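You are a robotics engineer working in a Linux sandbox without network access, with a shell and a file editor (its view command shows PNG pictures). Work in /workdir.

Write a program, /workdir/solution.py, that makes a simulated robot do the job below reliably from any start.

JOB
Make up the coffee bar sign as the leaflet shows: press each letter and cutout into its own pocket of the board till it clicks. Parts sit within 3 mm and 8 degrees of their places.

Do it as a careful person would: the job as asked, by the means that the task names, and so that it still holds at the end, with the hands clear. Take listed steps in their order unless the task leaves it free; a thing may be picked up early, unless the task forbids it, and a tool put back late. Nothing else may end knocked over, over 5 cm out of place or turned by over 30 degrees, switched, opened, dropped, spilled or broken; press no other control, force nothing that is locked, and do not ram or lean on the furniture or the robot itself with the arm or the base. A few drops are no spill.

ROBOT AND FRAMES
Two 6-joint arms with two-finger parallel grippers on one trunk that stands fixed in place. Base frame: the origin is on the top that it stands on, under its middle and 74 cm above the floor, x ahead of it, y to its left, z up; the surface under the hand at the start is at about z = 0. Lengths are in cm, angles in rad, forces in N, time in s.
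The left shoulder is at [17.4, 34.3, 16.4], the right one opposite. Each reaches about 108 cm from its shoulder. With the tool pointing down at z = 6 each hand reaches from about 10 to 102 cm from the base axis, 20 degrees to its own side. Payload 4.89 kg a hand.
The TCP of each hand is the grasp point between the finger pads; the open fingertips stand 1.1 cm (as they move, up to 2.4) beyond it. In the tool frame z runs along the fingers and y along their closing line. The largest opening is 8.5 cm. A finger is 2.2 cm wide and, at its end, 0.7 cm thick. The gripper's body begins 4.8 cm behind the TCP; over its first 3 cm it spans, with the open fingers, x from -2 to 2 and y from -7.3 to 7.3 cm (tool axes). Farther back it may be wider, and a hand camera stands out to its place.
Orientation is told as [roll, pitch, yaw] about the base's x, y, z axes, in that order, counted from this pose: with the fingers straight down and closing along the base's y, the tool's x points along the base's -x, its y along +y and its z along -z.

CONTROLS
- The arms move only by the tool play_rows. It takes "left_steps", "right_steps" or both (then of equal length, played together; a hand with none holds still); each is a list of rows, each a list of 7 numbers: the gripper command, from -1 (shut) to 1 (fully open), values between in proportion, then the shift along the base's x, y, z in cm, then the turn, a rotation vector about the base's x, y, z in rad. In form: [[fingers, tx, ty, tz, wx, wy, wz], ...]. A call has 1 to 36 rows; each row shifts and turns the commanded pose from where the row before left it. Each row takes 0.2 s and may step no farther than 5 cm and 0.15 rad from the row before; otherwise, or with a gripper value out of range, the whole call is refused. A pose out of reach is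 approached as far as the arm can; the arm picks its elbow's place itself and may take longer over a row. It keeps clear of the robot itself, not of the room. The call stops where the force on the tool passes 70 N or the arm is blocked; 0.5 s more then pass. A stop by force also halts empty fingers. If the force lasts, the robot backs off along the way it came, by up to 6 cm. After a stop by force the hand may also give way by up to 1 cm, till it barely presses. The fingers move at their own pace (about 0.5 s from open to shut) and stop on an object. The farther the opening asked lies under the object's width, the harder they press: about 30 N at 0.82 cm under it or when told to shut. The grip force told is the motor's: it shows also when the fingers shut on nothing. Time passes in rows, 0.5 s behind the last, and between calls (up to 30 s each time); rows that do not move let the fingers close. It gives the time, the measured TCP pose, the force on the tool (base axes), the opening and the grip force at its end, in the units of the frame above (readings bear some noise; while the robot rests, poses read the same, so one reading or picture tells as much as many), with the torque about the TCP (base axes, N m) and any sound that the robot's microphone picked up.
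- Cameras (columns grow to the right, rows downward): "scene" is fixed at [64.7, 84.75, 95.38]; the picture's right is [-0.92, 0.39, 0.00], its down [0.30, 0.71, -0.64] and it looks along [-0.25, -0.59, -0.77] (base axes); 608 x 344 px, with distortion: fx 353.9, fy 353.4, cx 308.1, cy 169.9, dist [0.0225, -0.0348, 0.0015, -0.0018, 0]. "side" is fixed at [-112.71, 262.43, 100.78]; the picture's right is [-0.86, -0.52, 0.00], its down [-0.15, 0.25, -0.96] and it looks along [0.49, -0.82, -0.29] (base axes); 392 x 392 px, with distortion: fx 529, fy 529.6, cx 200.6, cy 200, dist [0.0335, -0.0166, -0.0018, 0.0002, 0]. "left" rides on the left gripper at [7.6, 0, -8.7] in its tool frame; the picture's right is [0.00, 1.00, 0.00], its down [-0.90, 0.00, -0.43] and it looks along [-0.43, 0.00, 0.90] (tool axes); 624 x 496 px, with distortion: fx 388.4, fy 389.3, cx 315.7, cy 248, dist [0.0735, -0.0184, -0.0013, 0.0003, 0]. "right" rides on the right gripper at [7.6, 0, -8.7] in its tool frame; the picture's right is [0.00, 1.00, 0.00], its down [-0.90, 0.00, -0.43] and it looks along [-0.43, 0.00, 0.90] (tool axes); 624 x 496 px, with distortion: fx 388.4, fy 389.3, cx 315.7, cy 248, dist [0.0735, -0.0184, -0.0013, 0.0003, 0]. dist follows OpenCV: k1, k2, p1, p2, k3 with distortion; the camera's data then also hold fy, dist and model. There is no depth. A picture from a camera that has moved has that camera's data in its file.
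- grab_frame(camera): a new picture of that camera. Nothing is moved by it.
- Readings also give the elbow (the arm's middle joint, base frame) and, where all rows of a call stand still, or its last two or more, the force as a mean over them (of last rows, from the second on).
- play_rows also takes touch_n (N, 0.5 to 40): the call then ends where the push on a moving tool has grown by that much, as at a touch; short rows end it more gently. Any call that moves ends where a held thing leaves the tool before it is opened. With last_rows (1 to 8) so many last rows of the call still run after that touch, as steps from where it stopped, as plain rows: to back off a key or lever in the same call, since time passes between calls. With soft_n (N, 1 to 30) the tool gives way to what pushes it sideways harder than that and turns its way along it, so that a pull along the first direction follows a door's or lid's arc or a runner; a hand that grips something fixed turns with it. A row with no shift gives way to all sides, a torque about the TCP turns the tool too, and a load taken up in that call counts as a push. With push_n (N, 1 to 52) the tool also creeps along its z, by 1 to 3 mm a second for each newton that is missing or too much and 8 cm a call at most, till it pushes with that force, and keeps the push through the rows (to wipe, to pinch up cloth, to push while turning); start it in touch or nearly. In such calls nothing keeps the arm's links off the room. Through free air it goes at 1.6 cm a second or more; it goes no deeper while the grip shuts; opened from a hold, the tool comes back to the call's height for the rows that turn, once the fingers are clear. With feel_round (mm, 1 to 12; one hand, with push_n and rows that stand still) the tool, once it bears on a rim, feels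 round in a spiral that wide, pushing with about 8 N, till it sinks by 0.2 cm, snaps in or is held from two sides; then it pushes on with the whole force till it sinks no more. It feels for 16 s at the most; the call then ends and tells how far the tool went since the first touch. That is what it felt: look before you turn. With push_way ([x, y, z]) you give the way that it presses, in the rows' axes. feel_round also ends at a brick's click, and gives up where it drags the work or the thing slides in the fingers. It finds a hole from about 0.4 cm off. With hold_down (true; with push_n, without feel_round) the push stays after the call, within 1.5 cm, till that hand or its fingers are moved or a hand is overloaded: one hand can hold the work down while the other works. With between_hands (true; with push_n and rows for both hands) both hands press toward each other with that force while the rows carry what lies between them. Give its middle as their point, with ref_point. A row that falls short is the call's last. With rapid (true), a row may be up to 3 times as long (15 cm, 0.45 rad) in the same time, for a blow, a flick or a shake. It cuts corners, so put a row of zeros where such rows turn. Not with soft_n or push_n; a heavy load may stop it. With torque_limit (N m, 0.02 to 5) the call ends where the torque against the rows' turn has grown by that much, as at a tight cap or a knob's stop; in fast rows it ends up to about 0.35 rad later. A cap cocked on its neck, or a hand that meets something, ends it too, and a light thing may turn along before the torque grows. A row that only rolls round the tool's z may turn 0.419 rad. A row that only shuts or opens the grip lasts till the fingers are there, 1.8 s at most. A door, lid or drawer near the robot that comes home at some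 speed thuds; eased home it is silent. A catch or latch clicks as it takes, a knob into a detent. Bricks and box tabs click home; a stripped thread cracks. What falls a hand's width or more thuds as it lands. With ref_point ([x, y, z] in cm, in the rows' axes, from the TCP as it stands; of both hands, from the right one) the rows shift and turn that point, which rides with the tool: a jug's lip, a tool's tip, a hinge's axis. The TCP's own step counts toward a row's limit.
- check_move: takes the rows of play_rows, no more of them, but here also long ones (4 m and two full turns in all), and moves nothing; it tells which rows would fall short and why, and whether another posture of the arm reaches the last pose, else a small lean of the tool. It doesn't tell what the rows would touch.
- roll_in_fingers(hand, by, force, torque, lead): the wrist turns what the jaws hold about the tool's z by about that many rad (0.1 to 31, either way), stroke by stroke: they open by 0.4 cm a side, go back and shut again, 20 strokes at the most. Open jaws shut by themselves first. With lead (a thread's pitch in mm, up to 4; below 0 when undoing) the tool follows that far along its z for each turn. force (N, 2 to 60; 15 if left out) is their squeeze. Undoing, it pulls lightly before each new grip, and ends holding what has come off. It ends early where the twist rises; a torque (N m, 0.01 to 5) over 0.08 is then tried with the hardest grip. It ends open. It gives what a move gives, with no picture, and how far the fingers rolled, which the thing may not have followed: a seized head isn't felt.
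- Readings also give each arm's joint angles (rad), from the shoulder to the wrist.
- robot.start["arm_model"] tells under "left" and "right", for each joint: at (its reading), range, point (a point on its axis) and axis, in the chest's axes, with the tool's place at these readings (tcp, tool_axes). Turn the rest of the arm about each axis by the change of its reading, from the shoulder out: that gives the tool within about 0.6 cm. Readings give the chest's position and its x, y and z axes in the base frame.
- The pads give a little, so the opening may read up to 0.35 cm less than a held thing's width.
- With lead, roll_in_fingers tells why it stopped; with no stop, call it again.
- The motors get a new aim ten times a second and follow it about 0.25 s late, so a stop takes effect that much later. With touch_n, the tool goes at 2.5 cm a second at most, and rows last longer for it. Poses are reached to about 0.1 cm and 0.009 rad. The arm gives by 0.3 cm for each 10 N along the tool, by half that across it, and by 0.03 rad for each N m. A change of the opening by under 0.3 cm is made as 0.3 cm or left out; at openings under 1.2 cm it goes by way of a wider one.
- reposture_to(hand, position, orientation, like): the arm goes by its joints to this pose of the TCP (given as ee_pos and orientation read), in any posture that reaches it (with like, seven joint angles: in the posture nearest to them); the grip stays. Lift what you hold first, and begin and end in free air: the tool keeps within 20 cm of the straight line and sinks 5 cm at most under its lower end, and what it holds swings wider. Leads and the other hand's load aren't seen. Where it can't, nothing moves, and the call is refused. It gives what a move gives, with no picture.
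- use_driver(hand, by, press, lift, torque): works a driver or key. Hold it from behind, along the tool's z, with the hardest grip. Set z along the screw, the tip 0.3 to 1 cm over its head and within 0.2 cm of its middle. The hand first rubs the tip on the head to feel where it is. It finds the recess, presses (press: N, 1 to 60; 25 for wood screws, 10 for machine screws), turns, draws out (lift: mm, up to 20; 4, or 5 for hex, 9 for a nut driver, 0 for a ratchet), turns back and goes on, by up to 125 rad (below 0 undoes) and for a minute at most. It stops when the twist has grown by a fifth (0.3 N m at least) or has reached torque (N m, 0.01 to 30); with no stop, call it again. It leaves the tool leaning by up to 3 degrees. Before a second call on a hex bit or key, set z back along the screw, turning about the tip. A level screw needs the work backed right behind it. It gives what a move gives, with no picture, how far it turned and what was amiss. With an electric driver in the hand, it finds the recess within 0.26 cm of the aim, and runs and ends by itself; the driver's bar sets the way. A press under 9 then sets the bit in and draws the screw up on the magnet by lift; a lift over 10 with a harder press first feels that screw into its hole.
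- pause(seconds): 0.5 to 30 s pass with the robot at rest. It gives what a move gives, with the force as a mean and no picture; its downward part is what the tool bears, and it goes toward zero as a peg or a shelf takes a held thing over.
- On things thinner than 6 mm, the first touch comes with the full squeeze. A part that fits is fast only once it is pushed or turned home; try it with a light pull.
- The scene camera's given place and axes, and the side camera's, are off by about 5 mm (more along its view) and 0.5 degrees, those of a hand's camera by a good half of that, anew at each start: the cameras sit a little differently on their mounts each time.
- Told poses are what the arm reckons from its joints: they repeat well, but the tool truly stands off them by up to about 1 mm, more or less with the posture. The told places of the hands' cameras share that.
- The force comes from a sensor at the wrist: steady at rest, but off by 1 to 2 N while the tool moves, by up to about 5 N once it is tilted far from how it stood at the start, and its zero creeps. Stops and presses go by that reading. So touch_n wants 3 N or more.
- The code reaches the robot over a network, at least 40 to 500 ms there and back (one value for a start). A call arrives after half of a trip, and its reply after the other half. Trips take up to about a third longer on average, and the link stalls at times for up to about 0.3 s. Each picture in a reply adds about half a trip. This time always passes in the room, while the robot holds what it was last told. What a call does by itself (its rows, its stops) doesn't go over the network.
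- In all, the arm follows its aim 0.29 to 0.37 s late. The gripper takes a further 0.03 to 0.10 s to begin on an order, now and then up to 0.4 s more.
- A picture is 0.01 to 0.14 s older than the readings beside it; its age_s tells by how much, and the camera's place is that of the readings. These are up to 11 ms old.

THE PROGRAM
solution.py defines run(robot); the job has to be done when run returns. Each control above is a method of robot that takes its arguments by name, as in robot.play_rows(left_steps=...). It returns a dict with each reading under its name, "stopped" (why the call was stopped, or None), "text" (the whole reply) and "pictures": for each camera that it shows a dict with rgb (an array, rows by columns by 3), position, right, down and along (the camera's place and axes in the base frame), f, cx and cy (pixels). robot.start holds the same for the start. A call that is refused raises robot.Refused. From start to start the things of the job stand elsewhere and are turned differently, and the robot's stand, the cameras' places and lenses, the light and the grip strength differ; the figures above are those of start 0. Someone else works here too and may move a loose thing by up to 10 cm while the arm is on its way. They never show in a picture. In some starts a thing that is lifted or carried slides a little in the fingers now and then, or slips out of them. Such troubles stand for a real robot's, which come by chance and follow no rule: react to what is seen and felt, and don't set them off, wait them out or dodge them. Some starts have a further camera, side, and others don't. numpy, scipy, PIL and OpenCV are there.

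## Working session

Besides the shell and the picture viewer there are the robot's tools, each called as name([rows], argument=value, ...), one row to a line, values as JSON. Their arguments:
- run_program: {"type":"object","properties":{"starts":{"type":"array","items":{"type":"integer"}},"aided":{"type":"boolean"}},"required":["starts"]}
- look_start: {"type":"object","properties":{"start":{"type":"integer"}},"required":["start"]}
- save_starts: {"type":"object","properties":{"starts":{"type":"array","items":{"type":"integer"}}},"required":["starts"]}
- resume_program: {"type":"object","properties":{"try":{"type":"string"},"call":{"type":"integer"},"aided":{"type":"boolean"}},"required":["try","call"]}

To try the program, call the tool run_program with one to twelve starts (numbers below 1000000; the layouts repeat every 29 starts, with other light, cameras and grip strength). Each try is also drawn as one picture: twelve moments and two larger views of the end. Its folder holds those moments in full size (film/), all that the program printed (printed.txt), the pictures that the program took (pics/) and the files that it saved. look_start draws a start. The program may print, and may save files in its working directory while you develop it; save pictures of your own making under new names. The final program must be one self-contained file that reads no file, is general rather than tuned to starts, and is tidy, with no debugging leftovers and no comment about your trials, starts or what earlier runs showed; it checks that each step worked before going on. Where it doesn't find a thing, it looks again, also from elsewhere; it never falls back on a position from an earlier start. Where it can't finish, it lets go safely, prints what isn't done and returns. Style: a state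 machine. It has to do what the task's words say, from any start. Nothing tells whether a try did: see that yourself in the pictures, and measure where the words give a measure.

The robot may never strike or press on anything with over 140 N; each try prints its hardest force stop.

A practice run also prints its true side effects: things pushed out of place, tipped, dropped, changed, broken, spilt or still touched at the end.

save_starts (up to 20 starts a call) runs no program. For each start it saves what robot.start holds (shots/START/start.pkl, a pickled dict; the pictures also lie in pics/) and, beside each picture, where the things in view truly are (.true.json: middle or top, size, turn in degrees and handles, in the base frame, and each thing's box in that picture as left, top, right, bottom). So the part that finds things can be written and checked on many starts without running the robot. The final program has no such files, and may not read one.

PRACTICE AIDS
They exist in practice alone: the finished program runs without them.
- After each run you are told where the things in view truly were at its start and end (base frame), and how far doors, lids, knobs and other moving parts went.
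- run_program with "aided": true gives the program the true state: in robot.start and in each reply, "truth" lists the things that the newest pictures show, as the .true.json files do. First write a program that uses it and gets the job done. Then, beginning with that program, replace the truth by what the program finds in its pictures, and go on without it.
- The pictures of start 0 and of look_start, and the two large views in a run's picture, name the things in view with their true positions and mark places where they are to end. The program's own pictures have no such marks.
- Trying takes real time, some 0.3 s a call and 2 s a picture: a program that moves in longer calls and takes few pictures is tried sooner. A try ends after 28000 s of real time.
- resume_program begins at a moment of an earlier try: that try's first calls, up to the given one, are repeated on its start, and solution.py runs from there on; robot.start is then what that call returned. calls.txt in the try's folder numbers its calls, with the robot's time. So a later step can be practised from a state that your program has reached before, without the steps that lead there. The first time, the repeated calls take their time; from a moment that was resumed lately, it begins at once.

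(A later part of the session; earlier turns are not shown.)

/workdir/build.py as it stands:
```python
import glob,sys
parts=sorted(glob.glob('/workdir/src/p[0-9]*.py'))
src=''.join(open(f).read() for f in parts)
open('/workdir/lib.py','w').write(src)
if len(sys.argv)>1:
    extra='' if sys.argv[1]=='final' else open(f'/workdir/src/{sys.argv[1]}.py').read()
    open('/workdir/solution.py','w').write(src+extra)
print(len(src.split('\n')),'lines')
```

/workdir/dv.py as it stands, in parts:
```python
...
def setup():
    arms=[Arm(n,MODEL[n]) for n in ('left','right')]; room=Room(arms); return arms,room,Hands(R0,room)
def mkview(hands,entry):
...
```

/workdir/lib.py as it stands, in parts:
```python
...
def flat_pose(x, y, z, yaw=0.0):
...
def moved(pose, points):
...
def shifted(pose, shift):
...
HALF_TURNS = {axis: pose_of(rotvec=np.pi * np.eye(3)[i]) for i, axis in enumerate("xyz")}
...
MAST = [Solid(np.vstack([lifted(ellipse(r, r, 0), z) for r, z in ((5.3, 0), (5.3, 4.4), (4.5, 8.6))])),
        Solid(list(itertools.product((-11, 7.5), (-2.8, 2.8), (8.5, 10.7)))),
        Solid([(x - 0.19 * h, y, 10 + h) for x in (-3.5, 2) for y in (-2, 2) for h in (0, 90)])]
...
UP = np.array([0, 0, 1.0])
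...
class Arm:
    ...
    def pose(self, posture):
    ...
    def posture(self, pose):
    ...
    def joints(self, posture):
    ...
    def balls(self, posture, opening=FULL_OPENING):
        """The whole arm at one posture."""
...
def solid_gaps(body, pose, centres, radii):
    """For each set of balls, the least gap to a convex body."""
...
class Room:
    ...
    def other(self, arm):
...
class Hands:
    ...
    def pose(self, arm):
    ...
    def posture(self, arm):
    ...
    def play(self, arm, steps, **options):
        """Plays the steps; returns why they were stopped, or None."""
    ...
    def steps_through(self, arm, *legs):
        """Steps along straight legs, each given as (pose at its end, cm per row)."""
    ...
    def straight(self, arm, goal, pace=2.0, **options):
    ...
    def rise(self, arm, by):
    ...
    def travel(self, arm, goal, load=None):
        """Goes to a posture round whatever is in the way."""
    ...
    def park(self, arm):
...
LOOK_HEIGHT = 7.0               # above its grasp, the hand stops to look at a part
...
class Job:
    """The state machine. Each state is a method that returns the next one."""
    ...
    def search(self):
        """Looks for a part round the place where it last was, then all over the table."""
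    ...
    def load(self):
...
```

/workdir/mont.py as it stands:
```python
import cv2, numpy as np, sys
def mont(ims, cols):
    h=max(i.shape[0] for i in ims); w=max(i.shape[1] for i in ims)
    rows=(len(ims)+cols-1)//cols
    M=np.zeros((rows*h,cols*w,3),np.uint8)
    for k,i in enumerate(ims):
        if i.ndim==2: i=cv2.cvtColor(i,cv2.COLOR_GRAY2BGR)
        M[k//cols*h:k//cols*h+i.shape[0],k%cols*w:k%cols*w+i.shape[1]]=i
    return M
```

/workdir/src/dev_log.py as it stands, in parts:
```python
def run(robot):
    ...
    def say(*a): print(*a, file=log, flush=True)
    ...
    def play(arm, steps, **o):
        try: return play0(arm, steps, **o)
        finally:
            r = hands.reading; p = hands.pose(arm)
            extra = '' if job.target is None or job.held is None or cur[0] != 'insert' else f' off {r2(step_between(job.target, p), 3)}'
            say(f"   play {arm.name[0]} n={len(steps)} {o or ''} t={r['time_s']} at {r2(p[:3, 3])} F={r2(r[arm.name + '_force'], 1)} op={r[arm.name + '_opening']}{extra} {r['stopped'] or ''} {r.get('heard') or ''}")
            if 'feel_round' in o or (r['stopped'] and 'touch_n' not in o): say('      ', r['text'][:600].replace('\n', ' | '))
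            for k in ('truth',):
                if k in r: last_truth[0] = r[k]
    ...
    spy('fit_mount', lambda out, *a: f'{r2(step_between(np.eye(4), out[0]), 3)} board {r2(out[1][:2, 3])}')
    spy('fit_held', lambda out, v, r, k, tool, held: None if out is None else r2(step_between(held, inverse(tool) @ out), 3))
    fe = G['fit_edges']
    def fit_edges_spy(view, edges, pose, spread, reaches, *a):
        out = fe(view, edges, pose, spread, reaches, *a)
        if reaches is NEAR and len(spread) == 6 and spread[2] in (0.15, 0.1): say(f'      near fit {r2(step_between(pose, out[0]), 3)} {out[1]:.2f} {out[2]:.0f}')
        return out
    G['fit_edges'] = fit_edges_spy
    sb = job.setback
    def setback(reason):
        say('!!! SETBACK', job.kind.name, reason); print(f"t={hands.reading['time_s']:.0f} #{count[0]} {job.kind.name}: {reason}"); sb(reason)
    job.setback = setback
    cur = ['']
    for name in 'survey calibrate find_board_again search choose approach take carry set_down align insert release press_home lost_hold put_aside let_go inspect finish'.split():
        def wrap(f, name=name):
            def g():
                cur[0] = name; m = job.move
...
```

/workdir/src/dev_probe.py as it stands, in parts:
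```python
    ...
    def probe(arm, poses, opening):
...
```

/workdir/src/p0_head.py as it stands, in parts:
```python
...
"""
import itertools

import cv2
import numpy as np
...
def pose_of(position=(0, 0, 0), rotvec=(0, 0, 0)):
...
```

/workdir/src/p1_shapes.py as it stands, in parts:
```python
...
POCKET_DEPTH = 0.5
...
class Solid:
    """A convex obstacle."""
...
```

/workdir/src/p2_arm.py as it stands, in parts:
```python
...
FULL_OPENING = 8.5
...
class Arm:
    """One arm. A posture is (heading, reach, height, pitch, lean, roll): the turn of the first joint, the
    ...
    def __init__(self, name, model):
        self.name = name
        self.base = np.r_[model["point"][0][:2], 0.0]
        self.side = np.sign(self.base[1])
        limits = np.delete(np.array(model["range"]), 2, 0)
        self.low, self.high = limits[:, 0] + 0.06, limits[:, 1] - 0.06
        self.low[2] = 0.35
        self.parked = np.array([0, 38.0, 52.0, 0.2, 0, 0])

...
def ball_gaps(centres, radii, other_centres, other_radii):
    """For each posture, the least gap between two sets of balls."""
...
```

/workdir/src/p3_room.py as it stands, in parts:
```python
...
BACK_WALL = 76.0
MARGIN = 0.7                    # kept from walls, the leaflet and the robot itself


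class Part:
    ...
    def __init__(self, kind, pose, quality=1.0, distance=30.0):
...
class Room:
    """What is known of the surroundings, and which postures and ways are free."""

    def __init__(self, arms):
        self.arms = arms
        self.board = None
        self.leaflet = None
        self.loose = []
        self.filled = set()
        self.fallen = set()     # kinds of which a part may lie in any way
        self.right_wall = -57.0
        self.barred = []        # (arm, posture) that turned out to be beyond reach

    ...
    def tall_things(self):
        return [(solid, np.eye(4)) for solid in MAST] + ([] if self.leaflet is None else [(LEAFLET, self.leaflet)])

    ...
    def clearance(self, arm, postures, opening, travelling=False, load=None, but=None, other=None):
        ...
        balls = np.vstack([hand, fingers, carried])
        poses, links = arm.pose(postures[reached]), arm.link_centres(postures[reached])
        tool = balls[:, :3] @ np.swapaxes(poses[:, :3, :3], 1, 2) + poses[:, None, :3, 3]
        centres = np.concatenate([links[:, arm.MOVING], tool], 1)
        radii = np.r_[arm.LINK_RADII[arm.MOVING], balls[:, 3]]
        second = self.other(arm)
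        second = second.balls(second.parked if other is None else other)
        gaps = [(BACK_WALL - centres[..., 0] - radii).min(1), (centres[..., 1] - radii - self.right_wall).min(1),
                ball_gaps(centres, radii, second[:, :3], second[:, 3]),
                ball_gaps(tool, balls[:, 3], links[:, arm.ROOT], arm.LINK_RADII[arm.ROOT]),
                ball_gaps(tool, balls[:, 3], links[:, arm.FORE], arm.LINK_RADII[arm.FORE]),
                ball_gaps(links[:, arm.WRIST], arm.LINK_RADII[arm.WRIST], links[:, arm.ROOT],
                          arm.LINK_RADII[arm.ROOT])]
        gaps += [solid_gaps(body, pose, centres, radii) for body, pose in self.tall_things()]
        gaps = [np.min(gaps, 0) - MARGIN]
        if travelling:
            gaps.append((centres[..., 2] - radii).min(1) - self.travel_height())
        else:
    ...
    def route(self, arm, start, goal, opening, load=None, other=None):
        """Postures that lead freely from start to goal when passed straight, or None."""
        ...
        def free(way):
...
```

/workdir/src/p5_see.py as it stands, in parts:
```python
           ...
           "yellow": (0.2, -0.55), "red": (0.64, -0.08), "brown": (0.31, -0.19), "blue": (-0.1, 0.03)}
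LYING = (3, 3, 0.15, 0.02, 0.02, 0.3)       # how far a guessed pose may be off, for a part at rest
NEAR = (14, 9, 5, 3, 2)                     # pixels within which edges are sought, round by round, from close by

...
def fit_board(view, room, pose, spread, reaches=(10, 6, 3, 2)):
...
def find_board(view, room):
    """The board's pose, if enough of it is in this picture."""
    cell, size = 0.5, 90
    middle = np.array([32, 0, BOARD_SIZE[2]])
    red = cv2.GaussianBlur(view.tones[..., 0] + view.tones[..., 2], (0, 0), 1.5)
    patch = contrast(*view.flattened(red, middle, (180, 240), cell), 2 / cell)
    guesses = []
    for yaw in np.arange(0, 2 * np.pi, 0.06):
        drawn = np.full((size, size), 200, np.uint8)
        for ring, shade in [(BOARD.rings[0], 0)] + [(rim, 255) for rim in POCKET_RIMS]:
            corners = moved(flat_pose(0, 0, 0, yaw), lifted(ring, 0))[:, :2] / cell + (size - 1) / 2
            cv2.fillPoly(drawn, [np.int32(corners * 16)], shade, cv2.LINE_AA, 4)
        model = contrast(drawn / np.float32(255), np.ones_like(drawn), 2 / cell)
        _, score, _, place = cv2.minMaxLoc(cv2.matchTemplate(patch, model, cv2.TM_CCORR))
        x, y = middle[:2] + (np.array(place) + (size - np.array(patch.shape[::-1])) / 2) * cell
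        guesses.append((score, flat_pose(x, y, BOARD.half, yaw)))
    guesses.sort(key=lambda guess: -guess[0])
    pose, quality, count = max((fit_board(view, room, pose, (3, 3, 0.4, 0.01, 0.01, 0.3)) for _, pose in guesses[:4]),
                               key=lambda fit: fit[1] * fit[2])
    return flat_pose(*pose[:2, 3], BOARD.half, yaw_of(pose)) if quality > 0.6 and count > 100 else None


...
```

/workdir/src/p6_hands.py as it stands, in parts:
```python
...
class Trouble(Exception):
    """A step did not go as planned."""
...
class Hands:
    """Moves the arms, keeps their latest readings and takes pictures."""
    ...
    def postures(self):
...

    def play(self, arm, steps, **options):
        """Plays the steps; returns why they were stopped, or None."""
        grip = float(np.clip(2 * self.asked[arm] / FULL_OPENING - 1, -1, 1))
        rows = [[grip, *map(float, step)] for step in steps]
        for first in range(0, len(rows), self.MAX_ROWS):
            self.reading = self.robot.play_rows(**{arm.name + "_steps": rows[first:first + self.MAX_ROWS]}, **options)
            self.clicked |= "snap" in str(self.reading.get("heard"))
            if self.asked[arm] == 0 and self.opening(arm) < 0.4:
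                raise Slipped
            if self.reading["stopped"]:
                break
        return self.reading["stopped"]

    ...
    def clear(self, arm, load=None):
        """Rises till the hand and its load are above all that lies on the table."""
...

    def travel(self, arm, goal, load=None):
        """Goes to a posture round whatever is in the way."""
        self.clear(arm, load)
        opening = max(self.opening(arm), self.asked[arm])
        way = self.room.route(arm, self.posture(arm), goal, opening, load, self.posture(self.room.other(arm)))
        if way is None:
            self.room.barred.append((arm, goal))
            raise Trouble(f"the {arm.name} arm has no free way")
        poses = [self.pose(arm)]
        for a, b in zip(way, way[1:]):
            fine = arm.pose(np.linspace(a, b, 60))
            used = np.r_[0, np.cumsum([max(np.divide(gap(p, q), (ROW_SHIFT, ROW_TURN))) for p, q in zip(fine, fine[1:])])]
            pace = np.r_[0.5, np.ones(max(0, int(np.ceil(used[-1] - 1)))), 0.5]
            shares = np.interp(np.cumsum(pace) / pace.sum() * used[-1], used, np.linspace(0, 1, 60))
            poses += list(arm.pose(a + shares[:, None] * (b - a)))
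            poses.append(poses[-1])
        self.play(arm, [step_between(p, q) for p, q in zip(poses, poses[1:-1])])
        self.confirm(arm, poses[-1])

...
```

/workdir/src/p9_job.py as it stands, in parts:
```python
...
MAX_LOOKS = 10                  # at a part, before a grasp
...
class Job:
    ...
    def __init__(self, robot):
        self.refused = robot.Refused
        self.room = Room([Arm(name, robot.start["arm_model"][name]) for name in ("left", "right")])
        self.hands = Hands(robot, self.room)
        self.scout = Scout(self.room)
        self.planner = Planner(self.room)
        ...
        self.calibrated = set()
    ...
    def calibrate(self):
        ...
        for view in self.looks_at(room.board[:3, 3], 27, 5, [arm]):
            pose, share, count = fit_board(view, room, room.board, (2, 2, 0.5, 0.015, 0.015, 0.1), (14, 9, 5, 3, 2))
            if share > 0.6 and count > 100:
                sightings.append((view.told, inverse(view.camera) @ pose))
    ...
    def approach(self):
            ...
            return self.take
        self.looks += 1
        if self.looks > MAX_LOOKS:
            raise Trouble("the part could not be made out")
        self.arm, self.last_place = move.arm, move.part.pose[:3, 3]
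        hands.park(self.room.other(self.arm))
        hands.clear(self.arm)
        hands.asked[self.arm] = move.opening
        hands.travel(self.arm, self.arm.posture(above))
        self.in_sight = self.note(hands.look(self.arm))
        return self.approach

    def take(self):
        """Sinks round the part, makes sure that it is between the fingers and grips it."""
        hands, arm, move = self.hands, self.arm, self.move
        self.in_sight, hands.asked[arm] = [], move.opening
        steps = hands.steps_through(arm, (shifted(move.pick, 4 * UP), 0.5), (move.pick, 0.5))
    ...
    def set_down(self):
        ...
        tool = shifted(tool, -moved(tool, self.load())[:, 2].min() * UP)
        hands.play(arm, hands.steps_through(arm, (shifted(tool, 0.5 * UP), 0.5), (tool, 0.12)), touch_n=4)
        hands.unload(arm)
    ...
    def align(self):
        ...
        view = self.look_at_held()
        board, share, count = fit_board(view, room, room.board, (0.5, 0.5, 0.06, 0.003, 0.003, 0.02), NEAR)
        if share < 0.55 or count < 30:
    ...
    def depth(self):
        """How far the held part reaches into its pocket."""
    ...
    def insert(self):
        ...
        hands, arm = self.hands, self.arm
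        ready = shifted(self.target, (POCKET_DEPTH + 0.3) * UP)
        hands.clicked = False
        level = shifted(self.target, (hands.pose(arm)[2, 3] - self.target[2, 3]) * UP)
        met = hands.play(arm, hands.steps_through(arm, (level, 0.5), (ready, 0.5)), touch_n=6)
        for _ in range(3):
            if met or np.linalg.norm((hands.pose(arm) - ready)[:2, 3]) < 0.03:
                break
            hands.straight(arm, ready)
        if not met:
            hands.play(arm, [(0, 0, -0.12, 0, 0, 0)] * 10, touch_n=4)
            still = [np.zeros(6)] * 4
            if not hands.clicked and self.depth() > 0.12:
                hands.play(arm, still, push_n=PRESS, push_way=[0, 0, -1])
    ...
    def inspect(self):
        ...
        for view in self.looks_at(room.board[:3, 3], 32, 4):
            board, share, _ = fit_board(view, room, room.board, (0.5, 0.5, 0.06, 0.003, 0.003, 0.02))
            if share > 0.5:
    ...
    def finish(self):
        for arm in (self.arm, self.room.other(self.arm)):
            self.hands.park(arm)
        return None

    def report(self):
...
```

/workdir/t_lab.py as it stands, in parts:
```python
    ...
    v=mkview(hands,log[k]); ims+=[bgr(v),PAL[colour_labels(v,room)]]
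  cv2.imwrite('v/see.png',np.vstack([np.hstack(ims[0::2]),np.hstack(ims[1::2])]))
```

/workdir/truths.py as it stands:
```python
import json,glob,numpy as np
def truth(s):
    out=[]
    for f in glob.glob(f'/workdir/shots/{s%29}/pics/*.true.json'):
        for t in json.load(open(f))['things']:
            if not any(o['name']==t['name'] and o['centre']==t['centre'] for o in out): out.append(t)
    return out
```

run_program(starts=[119])

```text
start 119: the program ran to its end; ended at 42 s after 264 calls; force stops 0; side effects: none; picture: runs/012_start119/film.png
truly, at the start (base frame, cm): sign board middle [36.0, 0.0, 0.9], turned -90.0 degrees; cream c letter middle [10.4, 28.9, 1.0], turned -94.0 degrees; cream o letter middle [36.1, -26.3, 1.0], turned 112.0 degrees; cream f letter middle [23.1, -30.5, 1.0], turned -159.0 degrees; cream f letter middle [45.4, 40.3, 1.0], turned 59.0 degrees; cream e letter middle [21.6, 43.8, 1.0], turned 20.0 degrees; cream e letter middle [13.3, 4.9, 1.0], turned -51.0 degrees; yellow b letter middle [45.5, -25.8, 1.0], turned -68.0 degrees; yellow a letter middle [17.0, -22.4, 1.0], turned 28.0 degrees; yellow r letter middle [57.0, -30.5, 1.0], turned 7.0 degrees; cup cutout middle [36.3, 48.5, 1.0], turned 51.0 degrees; saucer cutout middle [6.9, 16.4, 0.6], turned 35.0 degrees; steam cutout middle [25.6, -22.3, 1.0], turned 157.0 degrees; steam cutout middle [31.2, -38.5, 1.0], turned 139.0 degrees; steam cutout middle [34.2, 38.2, 1.0], turned -47.0 degrees; bean cutout middle [41.5, 19.9, 1.0], turned 101.0 degrees
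truly, at the end (base frame, cm): sign board middle [36.0, 0.0, 0.9], turned -90.0 degrees; cream c letter middle [10.4, 28.9, 1.0], turned -94.0 degrees; cream o letter middle [36.1, -26.3, 1.0], turned 112.0 degrees; cream f letter middle [23.1, -30.5, 1.0], turned -159.0 degrees; cream f letter middle [45.4, 40.3, 1.0], turned 59.0 degrees; cream e letter middle [21.6, 43.8, 1.0], turned 20.0 degrees; cream e letter middle [13.3, 4.9, 1.0], turned -51.0 degrees; yellow b letter middle [45.5, -25.8, 1.0], turned -68.0 degrees; yellow a letter middle [17.0, -22.4, 1.0], turned 28.0 degrees; yellow r letter middle [57.0, -30.5, 1.0], turned 7.0 degrees; cup cutout middle [36.3, 48.5, 1.0], turned 51.0 degrees; saucer cutout middle [6.9, 16.4, 0.6], turned 35.0 degrees; steam cutout middle [25.6, -22.3, 1.0], turned 157.0 degrees; steam cutout middle [31.2, -38.5, 1.0], turned 139.0 degrees; steam cutout middle [34.2, 38.2, 1.0], turned -47.0 degrees; bean cutout middle [41.5, 19.9, 1.0], turned 101.0 degrees
33 260
```

```bash
cd /workdir && python - <<'E'
from dv import *
import re
out=pickle.load(open('runs/012_start119/probe.pkl','rb'))
hs=[25, 14, 10, 7, 5, 4, 3, 2, 1, 0][4:]
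for name,P,op,npre,bad,t,sp in out:
    if bad:
        c=min([(6,42),(6,-42),(0,0)],key=lambda c:np.hypot(*(P[:2,3]-c)))
        print(name[0],c,np.round(P[:2,3]-c,1),'r%.1f'%np.hypot(*(P[:2,3]-c)),'tilt',round(np.degrees(np.arccos(-P[2,2]))),op,[hs[b-npre] if b>=npre else f'p{b-npre}' for b in bad],'spare %.2f'%sp[3:].min(),re.search(r': (the[^;]*|[^;:]*); short by ([\d.]+)',t).groups())
import matplotlib
E
```

```text
l (6, 42) [ 3.2 12.3] r12.7 tilt 35 4.3 [5, 4, 3, 2, 1, 0] spare 0.54 ("the arm would meet the robot's body", '1.1')
r (0, 0) [ 11.1 -18.6] r21.7 tilt 0 6.6 [0] spare 0.55 ("the arm would meet the robot's body", '1.0')
r (6, 42) [11.3  2.9] r11.7 tilt 15 4.3 ['p-1', 5, 4, 3, 2, 1, 0] spare -0.37 ("the arm would meet the robot's body", '0.9')
r (0, 0) [ -1.5 -18.6] r18.6 tilt 0 4.3 [0] spare 0.62 ("the arm would meet the robot's body", '0.4')
r (6, 42) [11.5 15.3] r19.1 tilt 35 4.3 ['p-1', 5, 4, 3, 2, 1, 0] spare -0.10 ("the arm would meet the robot's body", '1.1')
r (6, -42) [8.9 9.7] r13.2 tilt 35 6.6 [4, 3, 2, 1, 0] spare 0.93 ("the arm would meet the robot's body", '0.9')<stdin>:8: RuntimeWarning: invalid value encountered in arccos
Traceback (most recent call last):
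  File "<stdin>", line 8, in <module>
ValueError: cannot convert float NaN to integer
```

```bash
cd /workdir && cat > t_probe.py <<'E'
from dv import *
import re
out=pickle.load(open('runs/012_start119/probe.pkl','rb'))
hs=[25, 14, 10, 7, 5, 4, 3, 2, 1, 0][4:]
im=np.full((900,1400,3),255,np.uint8); px=lambda p:(int(700-p[1]*10),int(500-p[0]*10))
for c in [(6,42),(6,-42),(0,0)]: cv2.circle(im,px(c),77 if c[0] else 53,(0,0,0),1)
for name,P,op,npre,bad,t,sp in out:
    first=max([hs[b-npre] if b>=npre else 7 for b in bad],default=-1)
    col=(0,160,0) if not bad else (0,0,255) if first>1 else (255,0,255)
    cv2.circle(im,px(P[:2,3]),4,col,-1)
    cv2.line(im,px(P[:2,3]),px(moved(P,(8,0,-10))[:2]),col,1)
    if bad:
        cv2.putText(im,f'{name[0]}{first} {sp[3:].min():.1f}',px(P[:2,3]),0,.45,(0,0,0),1)
cv2.imwrite('v/see.png',im[150:650])
print([(round(sp[3:].min(),1)) for *_,bad,t,sp in out if bad], sum(sp[3:].min()>0 for *_,bad,t,sp in out))
print(set(re.search(r'\(row \d+: ([^;]*)',t).group(1) for *_,bad,t,sp in out if bad))
E
python t_probe.py
```

```text
[np.float64(0.5), np.float64(0.6), np.float64(-0.4), np.float64(0.6), np.float64(-0.1), np.float64(0.9), np.float64(0.8), np.float64(0.7), np.float64(-0.7), np.float64(0.8), np.float64(0.5), np.float64(0.5), np.float64(0.4), np.float64(0.4), np.float64(-0.7), np.float64(0.6), np.float64(-0.2), np.float64(-0.6), np.float64(0.4), np.float64(-0.9), np.float64(-0.1), np.float64(0.7), np.float64(-0.4), np.float64(0.4), np.float64(-0.3), np.float64(0.8), np.float64(0.5), np.float64(0.5), np.float64(0.3), np.float64(0.5), np.float64(-0.5), np.float64(0.5), np.float64(-0.1)] 211
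{'the arm would meet the other arm', "the arm would meet the robot's body"}
```

View /workdir/v/see.png

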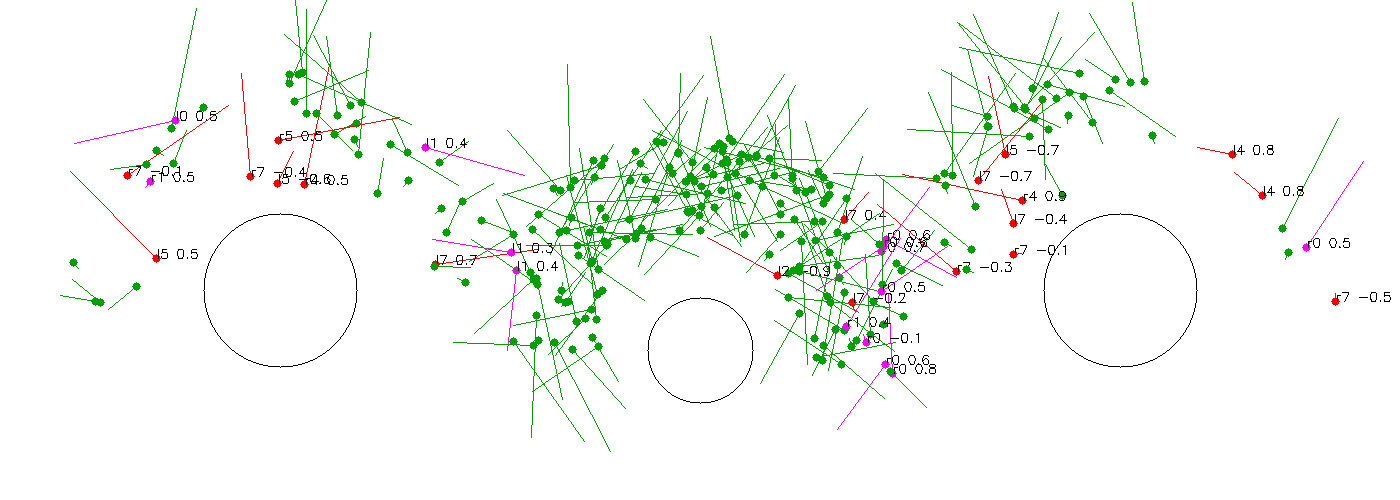

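```bash
cd /workdir && cat > t_probe2.py <<'E'
from dv import *
out=pickle.load(open('runs/012_start119/probe.pkl','rb'))
hs=[5, 4, 3, 2, 1, 0]
arms,room,hands=setup()
rows=[]
for name,P,op,npre,bad,t,sp in out:
    arm=[a for a in arms if a.name==name][0]; oth=room.other(arm)
    first=max([hs[b-npre] if b>=npre else 7 for b in bad],default=-1)
    h=max(first,0); post=arm.posture(shifted(P,h*UP))
    B=arm.balls(post,op); O=oth.balls(oth.parked)
    D=lambda A,C:(np.linalg.norm(A[:,None,:3]-C[None,:,:3],axis=-1)-A[:,None,3]-C[None,:,3])
    def mn(A,C,oa,oc): d=D(A,C); i,j=np.unravel_index(d.argmin(),d.shape); return (round(d.min(),1),int(i+oa),int(j+oc))
    own=mn(B[22:],B[:11],22,0); other=mn(B[3:],O,3,0); fore=mn(B[27:],B[14:22],27,14)
    mast=min(solid_gaps(s,np.eye(4),B[None,3:,:3],B[3:,3])[0] for s in MAST)
    rows.append((bool(bad),name[0],first,own,other,fore,round(mast,1),arm.joints(post).round(2)[1:4].tolist()))
np.set_printoptions(legacy='1.25')
for r in rows:
    if r[0]: print(r[1:])
print('ok ones, least:')
for k in (3,4,5): print(sorted(r[k] for r in rows if not r[0])[:14])
print(sorted(r[6] for r in rows if not r[0])[:10], sorted(r[7][0] for r in rows if not r[0])[:10], sorted(r[7][1] for r in rows if not r[0])[-10:])
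E
python t_probe2.py
```

```text
('l', 5, (2.8, 52, 3), (37.2, 13, 11), (6.4, 59, 21), 14.3, [-0.48, 2.65, 1.72])
('r', 0, (1.3, 23, 5), (33.2, 60, 4), (9.0, 59, 21), 3.1, [-0.43, 2.79, 2.36])
('r', 7, (33.9, 23, 10), (1.4, 60, 2), (10.4, 59, 21), 0.4, [1.17, 0.37, 1.42])
('r', 0, (1.7, 23, 5), (33.3, 63, 4), (9.0, 59, 21), 3.1, [-0.39, 2.78, 2.39])
('r', 7, (34.0, 23, 10), (4.3, 53, 2), (11.6, 59, 21), 0.8, [1.27, 0.38, 2.03])
('r', 4, (3.5, 55, 3), (36.3, 25, 4), (6.4, 59, 21), 9.9, [-0.42, 2.65, 1.77])
('r', 0, (1.5, 23, 5), (33.7, 56, 4), (9.0, 59, 21), 4.2, [-0.41, 2.79, 2.38])
('r', 0, (1.4, 23, 5), (33.3, 56, 4), (9.0, 59, 21), 3.0, [-0.41, 2.79, 2.37])
('l', 5, (29.4, 23, 10), (0.1, 60, 3), (9.0, 59, 21), 2.5, [0.69, 1.32, 2.02])
('l', 4, (32.4, 23, 10), (2.2, 53, 1), (11.5, 59, 21), 2.0, [1.1, 1.08, 3.05])
('r', 4, (31.5, 23, 10), (2.5, 39, 0), (12.1, 59, 21), 3.8, [0.94, 0.97, 1.74])
('l', 0, (1.6, 60, 4), (33.6, 12, 11), (9.5, 59, 21), 11.3, [-0.56, 2.78, 1.97])
('r', 1, (1.7, 23, 5), (30.0, 56, 4), (10.5, 59, 21), 3.3, [-0.44, 2.78, 2.31])
('l', 7, (29.6, 63, 10), (1.1, 56, 4), (10.7, 59, 21), 3.8, [0.77, 1.2, 1.04])
('l', 7, (30.1, 23, 10), (0.4, 53, 3), (9.7, 59, 21), 2.1, [0.71, 1.21, 1.68])
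('r', 0, (1.3, 23, 5), (29.3, 63, 4), (9.0, 59, 21), 4.0, [-0.42, 2.79, 2.37])
('l', 7, (23.9, 23, 8), (0.5, 55, 4), (12.1, 59, 21), 3.5, [0.32, 1.97, 2.17])
('l', 5, (1.3, 43, 1), (40.4, 11, 11), (3.7, 63, 21), 10.8, [-0.15, 2.56, 1.55])
('l', 1, (1.8, 23, 5), (37.2, 62, 4), (7.4, 59, 21), 8.7, [-0.45, 2.78, 2.29])
('l', 2, (21.2, 23, 7), (6.3, 60, 4), (9.0, 59, 21), 0.1, [0.26, 2.12, 2.38])
('r', 0, (0.6, 23, 4), (33.7, 62, 4), (5.3, 59, 21), 3.0, [0.04, 2.8, 2.96])
('l', 7, (1.6, 52, 4), (34.2, 63, 4), (8.1, 59, 21), 7.2, [-0.78, 2.64, 1.66])
('l', 7, (28.6, 23, 10), (0.3, 51, 4), (13.3, 59, 21), 6.5, [0.72, 1.43, 1.84])
('l', 1, (1.8, 23, 5), (31.9, 56, 4), (9.0, 59, 21), 3.5, [-0.49, 2.78, 2.29])
('r', 7, (1.3, 60, 4), (35.8, 62, 4), (8.7, 59, 21), 8.9, [-0.78, 2.63, 1.59])
('l', 4, (33.4, 23, 10), (2.9, 53, 1), (12.9, 59, 21), 2.6, [1.23, 0.73, 2.54])
('r', 5, (29.8, 23, 10), (2.3, 53, 3), (10.9, 59, 21), 3.3, [0.81, 1.38, 2.71])
('r', 1, (33.7, 23, 10), (3.7, 56, 1), (12.0, 59, 21), 1.4, [1.28, 0.48, 2.0])
('l', 1, (1.7, 23, 5), (32.4, 60, 4), (9.0, 59, 21), 3.7, [-0.5, 2.78, 2.28])
('r', 0, (1.6, 23, 5), (39.7, 13, 11), (7.6, 59, 21), 16.6, [-0.43, 2.79, 2.25])
('r', 7, (1.8, 55, 4), (52.3, 13, 11), (10.4, 59, 21), 29.8, [-0.5, 2.56, 1.5])
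('r', 0, (1.2, 23, 5), (32.5, 60, 4), (9.0, 59, 21), 3.1, [-0.43, 2.8, 2.36])
('r', 7, (0.6, 52, 3), (34.3, 25, 6), (4.2, 62, 21), 9.4, [-0.58, 2.62, 1.58])
ok ones, least:
[(1.4, 23, 4), (1.8, 23, 4), (2.1, 23, 4), (2.1, 23, 5), (2.1, 43, 0), (2.1, 63, 3), (2.2, 23, 5), (2.3, 23, 5), (2.3, 23, 5), (2.6, 23, 5), (2.7, 23, 5), (2.7, 23, 5), (2.7, 23, 5), (2.7, 31, 0)]
[(0.4, 24, 4), (0.6, 62, 4), (0.7, 60, 4), (0.9, 63, 4), (1.0, 60, 4), (1.1, 63, 4), (1.6, 63, 4), (1.8, 62, 4), (1.9, 25, 6), (2.1, 63, 3), (2.3, 53, 4), (2.6, 23, 5), (2.8, 62, 4), (2.9, 62, 4)]
[(0.6, 63, 21), (2.3, 63, 21), (2.5, 62, 21), (2.8, 63, 21), (2.9, 63, 21), (3.3, 62, 21), (3.5, 62, 21), (3.7, 63, 21), (3.8, 63, 21), (4.3, 63, 21), (4.5, 59, 20), (4.5, 63, 21), (4.8, 62, 21), (5.1, 60, 21)]
[-0.3, -0.2, -0.2, -0.1, 0.0, 0.0, -0.0, 0.1, 0.1, 0.1] [-0.43, -0.37, -0.37, -0.35, -0.35, -0.33, -0.33, -0.32, -0.32, -0.32] [2.75, 2.75, 2.75, 2.76, 2.76, 2.76, 2.76, 2.77, 2.77, 2.78]
```

```bash
cd /workdir && python - <<'E'
import pickle,numpy as np
np.set_printoptions(legacy='1.25')
print(sorted(np.round(pickle.load(open(f'/workdir/shots/{s}/start.pkl','rb'))['pictures']['scene']['position']).astype(int).tolist() for s in range(29)))
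E
cat > src/dev_probe.py <<'E'


def run(robot):
    job = Job(robot); hands = job.hands; room = job.room; L, R = room.arms
    room.right_wall = -75
    for a in room.arms: hands.rise(a, 38 - hands.pose(a)[2, 3])
    hands.park(L); hands.park(R)
    rng = np.random.default_rng(0); res = {}
    for n in range(125):
        arm = L; mode = n % 5
        P = flat_pose(rng.uniform(24, 42), rng.uniform(-10, 20), 8, rng.uniform(-2, 2)) @ HALF_TURNS['y']
        hands.travel(arm, arm.posture(shifted(P, 3 * UP + np.r_[rng.normal(size=2) * .1, 0])))
        ready, rim = shifted(P, .8 * UP), shifted(P, .4 * UP)
        if mode == 0:
            hands.play(arm, hands.steps_through(arm, (shifted(P, 2.8 * UP), .5), (ready, .5), (rim, .12)), touch_n=6)
        elif mode in (1, 2):
            hands.play(arm, hands.steps_through(arm, (shifted(P, 2.8 * UP), .5), (shifted(P, 1.4 * UP), .5)), touch_n=6)
            e = (hands.pose(arm) - P)[:3, 3] * (1, 1, 0) * (0, 1, .5)[mode]
            hands.play(arm, [np.r_[-e - .3 * UP, 0, 0, 0], np.r_[-.3 * UP, 0, 0, 0]] + [np.r_[-.1 * UP, 0, 0, 0]] * 4, touch_n=6)
        elif mode == 3:
            hands.play(arm, hands.steps_through(arm, (shifted(P, 2.8 * UP), .5), (ready, .5)), touch_n=6)
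            for _ in range(3):
                if np.linalg.norm((hands.pose(arm) - ready)[:2, 3]) < .03: break
                hands.straight(arm, ready)
            hands.play(arm, [np.r_[-.1 * UP, 0, 0, 0]] * 4, touch_n=6)
        else:
            hands.play(arm, hands.steps_through(arm, (shifted(P, 2.8 * UP), .5), (shifted(P, 1.2 * UP), .5)), touch_n=6)
            for _ in range(3):
                e = (hands.pose(arm) - P)[:3, 3] * (1, 1, 0) * .5
                hands.play(arm, [np.r_[-e - .1 * UP, 0, 0, 0], np.r_[-.1 * UP, 0, 0, 0]], touch_n=6)
            hands.play(arm, [np.r_[-.1 * UP, 0, 0, 0]] * 2, touch_n=6)
        res.setdefault(mode, []).append(np.linalg.norm((hands.pose(arm) - P)[:2, 3]))
    for m, v in res.items(): print(m, np.round(np.percentile(v, [50, 80, 100]), 3), np.sqrt(np.mean(np.square(v))).round(3))
E
python build.py dev_probe
```

```text
[[-13, 85, 80], [-10, 1, 84], [-1, 89, 76], [1, 85, 71], [5, -8, 113], [5, 96, 70], [8, 8, 117], [10, 68, 68], [11, 82, 73], [13, 62, 95], [14, 93, 127], [22, -58, 95], [24, 75, 77], [25, -60, 93], [25, 84, 76], [32, 82, 77], [36, 79, 81], [38, 94, 101], [45, 125, 81], [52, -1, 120], [52, 77, 70], [54, 94, 86], [54, 94, 97], [58, -81, 101], [65, 85, 95], [68, -90, 89], [69, -44, 103], [71, 84, 83], [73, -43, 94]]
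1805 lines
```

run_program(starts=[119])

```text
start 119: the program ran to its end; ended at 916 s after 491 calls; force stops 0; side effects: none; picture: runs/013_start119/film.png
truly, at the start (base frame, cm): sign board middle [36.0, 0.0, 0.9], turned -90.0 degrees; cream c letter middle [10.4, 28.9, 1.0], turned -94.0 degrees; cream o letter middle [36.1, -26.3, 1.0], turned 112.0 degrees; cream f letter middle [23.1, -30.5, 1.0], turned -159.0 degrees; cream f letter middle [45.4, 40.3, 1.0], turned 59.0 degrees; cream e letter middle [21.6, 43.8, 1.0], turned 20.0 degrees; cream e letter middle [13.3, 4.9, 1.0], turned -51.0 degrees; yellow b letter middle [45.5, -25.8, 1.0], turned -68.0 degrees; yellow a letter middle [17.0, -22.4, 1.0], turned 28.0 degrees; yellow r letter middle [57.0, -30.5, 1.0], turned 7.0 degrees; cup cutout middle [36.3, 48.5, 1.0], turned 51.0 degrees; saucer cutout middle [6.9, 16.4, 0.6], turned 35.0 degrees; steam cutout middle [25.6, -22.3, 1.0], turned 157.0 degrees; steam cutout middle [31.2, -38.5, 1.0], turned 139.0 degrees; steam cutout middle [34.2, 38.2, 1.0], turned -47.0 degrees; bean cutout middle [41.5, 19.9, 1.0], turned 101.0 degrees
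truly, at the end (base frame, cm): sign board middle [36.0, 0.0, 0.9], turned -90.0 degrees; cream c letter middle [10.4, 28.9, 1.0], turned -94.0 degrees; cream o letter middle [36.1, -26.3, 1.0], turned 112.0 degrees; cream f letter middle [23.1, -30.5, 1.0], turned -159.0 degrees; cream f letter middle [45.4, 40.3, 1.0], turned 59.0 degrees; cream e letter middle [21.6, 43.8, 1.0], turned 20.0 degrees; cream e letter middle [13.3, 4.9, 1.0], turned -51.0 degrees; yellow b letter middle [45.5, -25.8, 1.0], turned -68.0 degrees; yellow a letter middle [17.0, -22.4, 1.0], turned 28.0 degrees; yellow r letter middle [57.0, -30.5, 1.0], turned 7.0 degrees; cup cutout middle [36.3, 48.5, 1.0], turned 51.0 degrees; saucer cutout middle [6.9, 16.4, 0.6], turned 35.0 degrees; steam cutout middle [25.6, -22.3, 1.0], turned 157.0 degrees; steam cutout middle [31.2, -38.5, 1.0], turned 139.0 degrees; steam cutout middle [34.2, 38.2, 1.0], turned -47.0 degrees; bean cutout middle [41.5, 19.9, 1.0], turned 101.0 degrees
0 [0.043 0.07  0.118] 0.057
1 [0.042 0.058 0.104] 0.051
2 [0.037 0.045 0.057] 0.036
3 [0.045 0.068 0.092] 0.051
4 [0.047 0.062 0.083] 0.05
```

```bash
cd /workdir && python - <<'E'
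s=open('src/p2_arm.py').read()
s=s.replace("        self.low[2] = 0.35\n","        self.low[2], self.high[2] = 0.35, min(self.high[2], 2.76)     # the elbow neither straight nor shut\n")
open('src/p2_arm.py','w').write(s)

s=open('src/p3_room.py').read()
s=s.replace('''MARGIN = 0.7                    # kept from walls, the leaflet and the robot itself
''','''MARGIN = 0.7                    # kept from walls, the leaflet and the robot itself
ARM_MARGIN = 1.2                # kept from the arms on top of that
''')
s=s.replace('''                ball_gaps(centres, radii, second[:, :3], second[:, 3]),
                ball_gaps(tool, balls[:, 3], links[:, arm.ROOT], arm.LINK_RADII[arm.ROOT]),''','''                ball_gaps(centres, radii, second[:, :3], second[:, 3]) - ARM_MARGIN,
                ball_gaps(tool, balls[:, 3], links[:, arm.ROOT], arm.LINK_RADII[arm.ROOT]) - ARM_MARGIN,''')
s=s.replace('''    def __init__(self, arms):
        self.arms = arms
''','''    def __init__(self, arms, camera_places):
        self.arms = arms
        self.fixed = [(solid, np.eye(4)) for solid in MAST] + [(CAMERA_BODY, pose_of(p)) for p in camera_places]
''').replace("return [(solid, np.eye(4)) for solid in MAST] + ([] if","return self.fixed + ([] if")
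open('src/p3_room.py','w').write(s)

s=open('src/p1_shapes.py').read()
s+='''CAMERA_BODY = Solid(list(itertools.product((-4, 4), repeat=3)))
'''
open('src/p1_shapes.py','w').write(s)

s=open('src/p6_hands.py').read()
a=s.index('    def travel(self'); b=s.index('        poses = [self.pose(arm)]')
s=s[:a]+'''    def way_to(self, arm, goal, load=None):
        opening = max(self.opening(arm), self.asked[arm])
        return self.room.route(arm, self.posture(arm), goal, opening, load, self.posture(self.room.other(arm)))

    def can_reach(self, arm, tool, rise):
        """Asks the robot whether the hand gets to a pose from so far above it; if not, the pose is barred."""
        way = self.way_to(arm, arm.posture(shifted(tool, rise * UP)))
        if way is not None:
            poses = [self.pose(arm), *arm.pose(np.vstack([np.linspace(a, b, 7)[1:] for a, b in zip(way, way[1:])])), tool]
            answer = self.robot.check_move(**{arm.name + "_steps": self.rows(arm, map(step_between, poses, poses[1:]))})
            short = re.search(r"fall short: row ([\\d, ]+)", answer["text"])
            if not short or max(map(int, re.findall(r"\\d+", short[1]))) < len(poses) - 2:
                return True
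        self.room.barred.append((arm, arm.posture(tool)))
        return False

    def travel(self, arm, goal, load=None):
        """Goes to a posture round whatever is in the way."""
        self.clear(arm, load)
        way = self.way_to(arm, goal, load)
        if way is None:
            self.room.barred.append((arm, goal))
            raise Trouble(f"the {arm.name} arm has no free way")
'''+s[b:]
s=s.replace('''    def play(self, arm, steps, **options):
        """Plays the steps; returns why they were stopped, or None."""
        grip = float(np.clip(2 * self.asked[arm] / FULL_OPENING - 1, -1, 1))
        rows = [[grip, *map(float, step)] for step in steps]
''','''    def rows(self, arm, steps):
        grip = float(np.clip(2 * self.asked[arm] / FULL_OPENING - 1, -1, 1))
        return [[grip, *map(float, step)] for step in steps]

    def play(self, arm, steps, **options):
        """Plays the steps; returns why they were stopped, or None."""
        rows = self.rows(arm, steps)
''')
open('src/p6_hands.py','w').write(s)
s=open('src/p0_head.py').read().replace('import itertools\n','import itertools\nimport re\n')
open('src/p0_head.py','w').write(s)

s=open('src/p9_job.py').read()
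s=s.replace('''        self.room = Room([Arm(name, robot.start["arm_model"][name]) for name in ("left", "right")])
        self.hands = Hands(robot, self.room)
''','''        self.room = Room([Arm(name, robot.start["arm_model"][name]) for name in ("left", "right")],
                         [picture["position"] for name, picture in robot.start["pictures"].items()
                          if name not in ("left", "right")])
        self.hands = Hands(robot, self.room)
        self.homes = self.hands.postures()
''')
s=s.replace('''            pose, share, count = fit_board(view, room, room.board, (2, 2, 0.5, 0.015, 0.015, 0.1), (14, 9, 5, 3, 2))
''','''            pose, share, count = max((fit_board(view, room, shifted(room.board, (x, y, 0)), ROUGH_BOARD)
                                      for x in (-0.7, 0, 0.7) for y in (-0.7, 0, 0.7)), key=lambda fit: fit[1])
''')
s=s.replace("fit_board(view, room, room.board, (0.5, 0.5, 0.06, 0.003, 0.003, 0.02), NEAR)","fit_board(view, room, room.board, KNOWN_BOARD, NEAR)")
s=s.replace("fit_board(view, room, room.board, (0.5, 0.5, 0.06, 0.003, 0.003, 0.02))","fit_board(view, room, room.board, KNOWN_BOARD)")
s=s.replace('''        self.looks += 1
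        if self.looks > MAX_LOOKS:
            raise Trouble("the part could not be made out")
        self.arm, self.last_place = move.arm, move.part.pose[:3, 3]
        hands.park(self.room.other(self.arm))
        hands.clear(self.arm)
        hands.asked[self.arm] = move.opening
        hands.travel(self.arm, self.arm.posture(above))
''','''        self.arm, self.last_place = move.arm, move.part.pose[:3, 3]
        hands.park(self.room.other(self.arm))
        hands.clear(self.arm)
        hands.asked[self.arm] = move.opening
        if not (hands.can_reach(self.arm, move.pick, LOOK_HEIGHT)
                and hands.can_reach(self.arm, move.goal @ move.grasp.tool, 4.5)):
            return self.approach
        self.looks += 1
        if self.looks > MAX_LOOKS:
            raise Trouble("the part could not be made out")
        hands.travel(self.arm, self.arm.posture(above))
''')
s=s.replace("(shifted(tool, 0.5 * UP), 0.5), (tool, 0.12)), touch_n=4)","(shifted(tool, 0.4 * UP), 0.5), (shifted(tool, -0.3 * UP), 0.1)),\n                   touch_n=4)")
a=s.index('        ready = shifted(self.target, (POCKET_DEPTH'); b=s.index('            if not hands.clicked and self.depth() > 0.12')
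s=s[:a]+'''        hands.clicked = False
        level = shifted(self.target, (hands.pose(arm) - self.target)[2, 3] * UP)
        ready = shifted(self.target, (POCKET_DEPTH + 0.9) * UP)
        if not hands.play(arm, hands.steps_through(arm, (level, 0.5), (ready, 0.5)), touch_n=6):
            # half of the miss is the joints' play, which is gone with the next move
            trim = 0.5 * (ready - hands.pose(arm))[:2, 3]
            hands.play(arm, [(*trim, -0.3, 0, 0, 0), (0, 0, -0.3, 0, 0, 0)] + [(0, 0, -0.12, 0, 0, 0)] * 10, touch_n=4)
            still = [np.zeros(6)] * 6
'''+s[b:]
s=s.replace('''        for arm in (self.arm, self.room.other(self.arm)):
            self.hands.park(arm)
        return None
''','''        """Takes both hands clear, back to where they began if the way is free."""
        for arm in (self.arm, self.room.other(self.arm)):
            self.hands.clear(arm)
            home = self.room.leaflet is not None and self.hands.way_to(arm, self.homes[arm])
            self.hands.travel(arm, self.homes[arm] if home else arm.parked)
        return None
''')
open('src/p9_job.py','w').write(s)
s=open('src/p5_see.py').read()
s=s.replace('''LYING = (3, 3, 0.15, 0.02, 0.02, 0.3)       # how far a guessed pose may be off, for a part at rest
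''','''# How far a guessed pose may be off, along and about x, y and z.
LYING = (3, 3, 0.15, 0.02, 0.02, 0.3)
ROUGH_BOARD = (3, 3, 0.4, 0.012, 0.012, 0.3)
KNOWN_BOARD = (0.5, 0.5, 0.06, 0.003, 0.003, 0.02)
''').replace("(3, 3, 0.4, 0.01, 0.01, 0.3)","ROUGH_BOARD")
open('src/p5_see.py','w').write(s)
s=open('dv.py').read().replace('Room(arms)','Room(arms,[])'); open('dv.py','w').write(s)
s=open('src/dev_log.py').read()
s=s.replace("    sb = job.setback","""    cr = hands.can_reach
    def can_reach(arm, tool, rise):
        ok = cr(arm, tool, rise)
        if not ok: say('   BARRED', arm.name, r2(tool[:3, 3]), r2(arm.posture(tool)))
        return ok
    hands.can_reach = can_reach
    sb = job.setback""").replace("{r['stopped'] or ''}","{(r['stopped'] or '')[:75]}").replace("say('      ', r['text'][:600].replace('\\n', ' | '))","say('      ', {k: v for k, v in r.items() if not k.startswith(('left_', 'right_', 'chest', 'text', 'pictures', 'time', 'truth')) and 'joints allow' not in k})")
open('src/dev_log.py','w').write(s)
E
python build.py dev_log; python t_plan.py 2 | grep -c -E 'FAIL|NOSEAT|way'
```

```text
1838 lines
1
```

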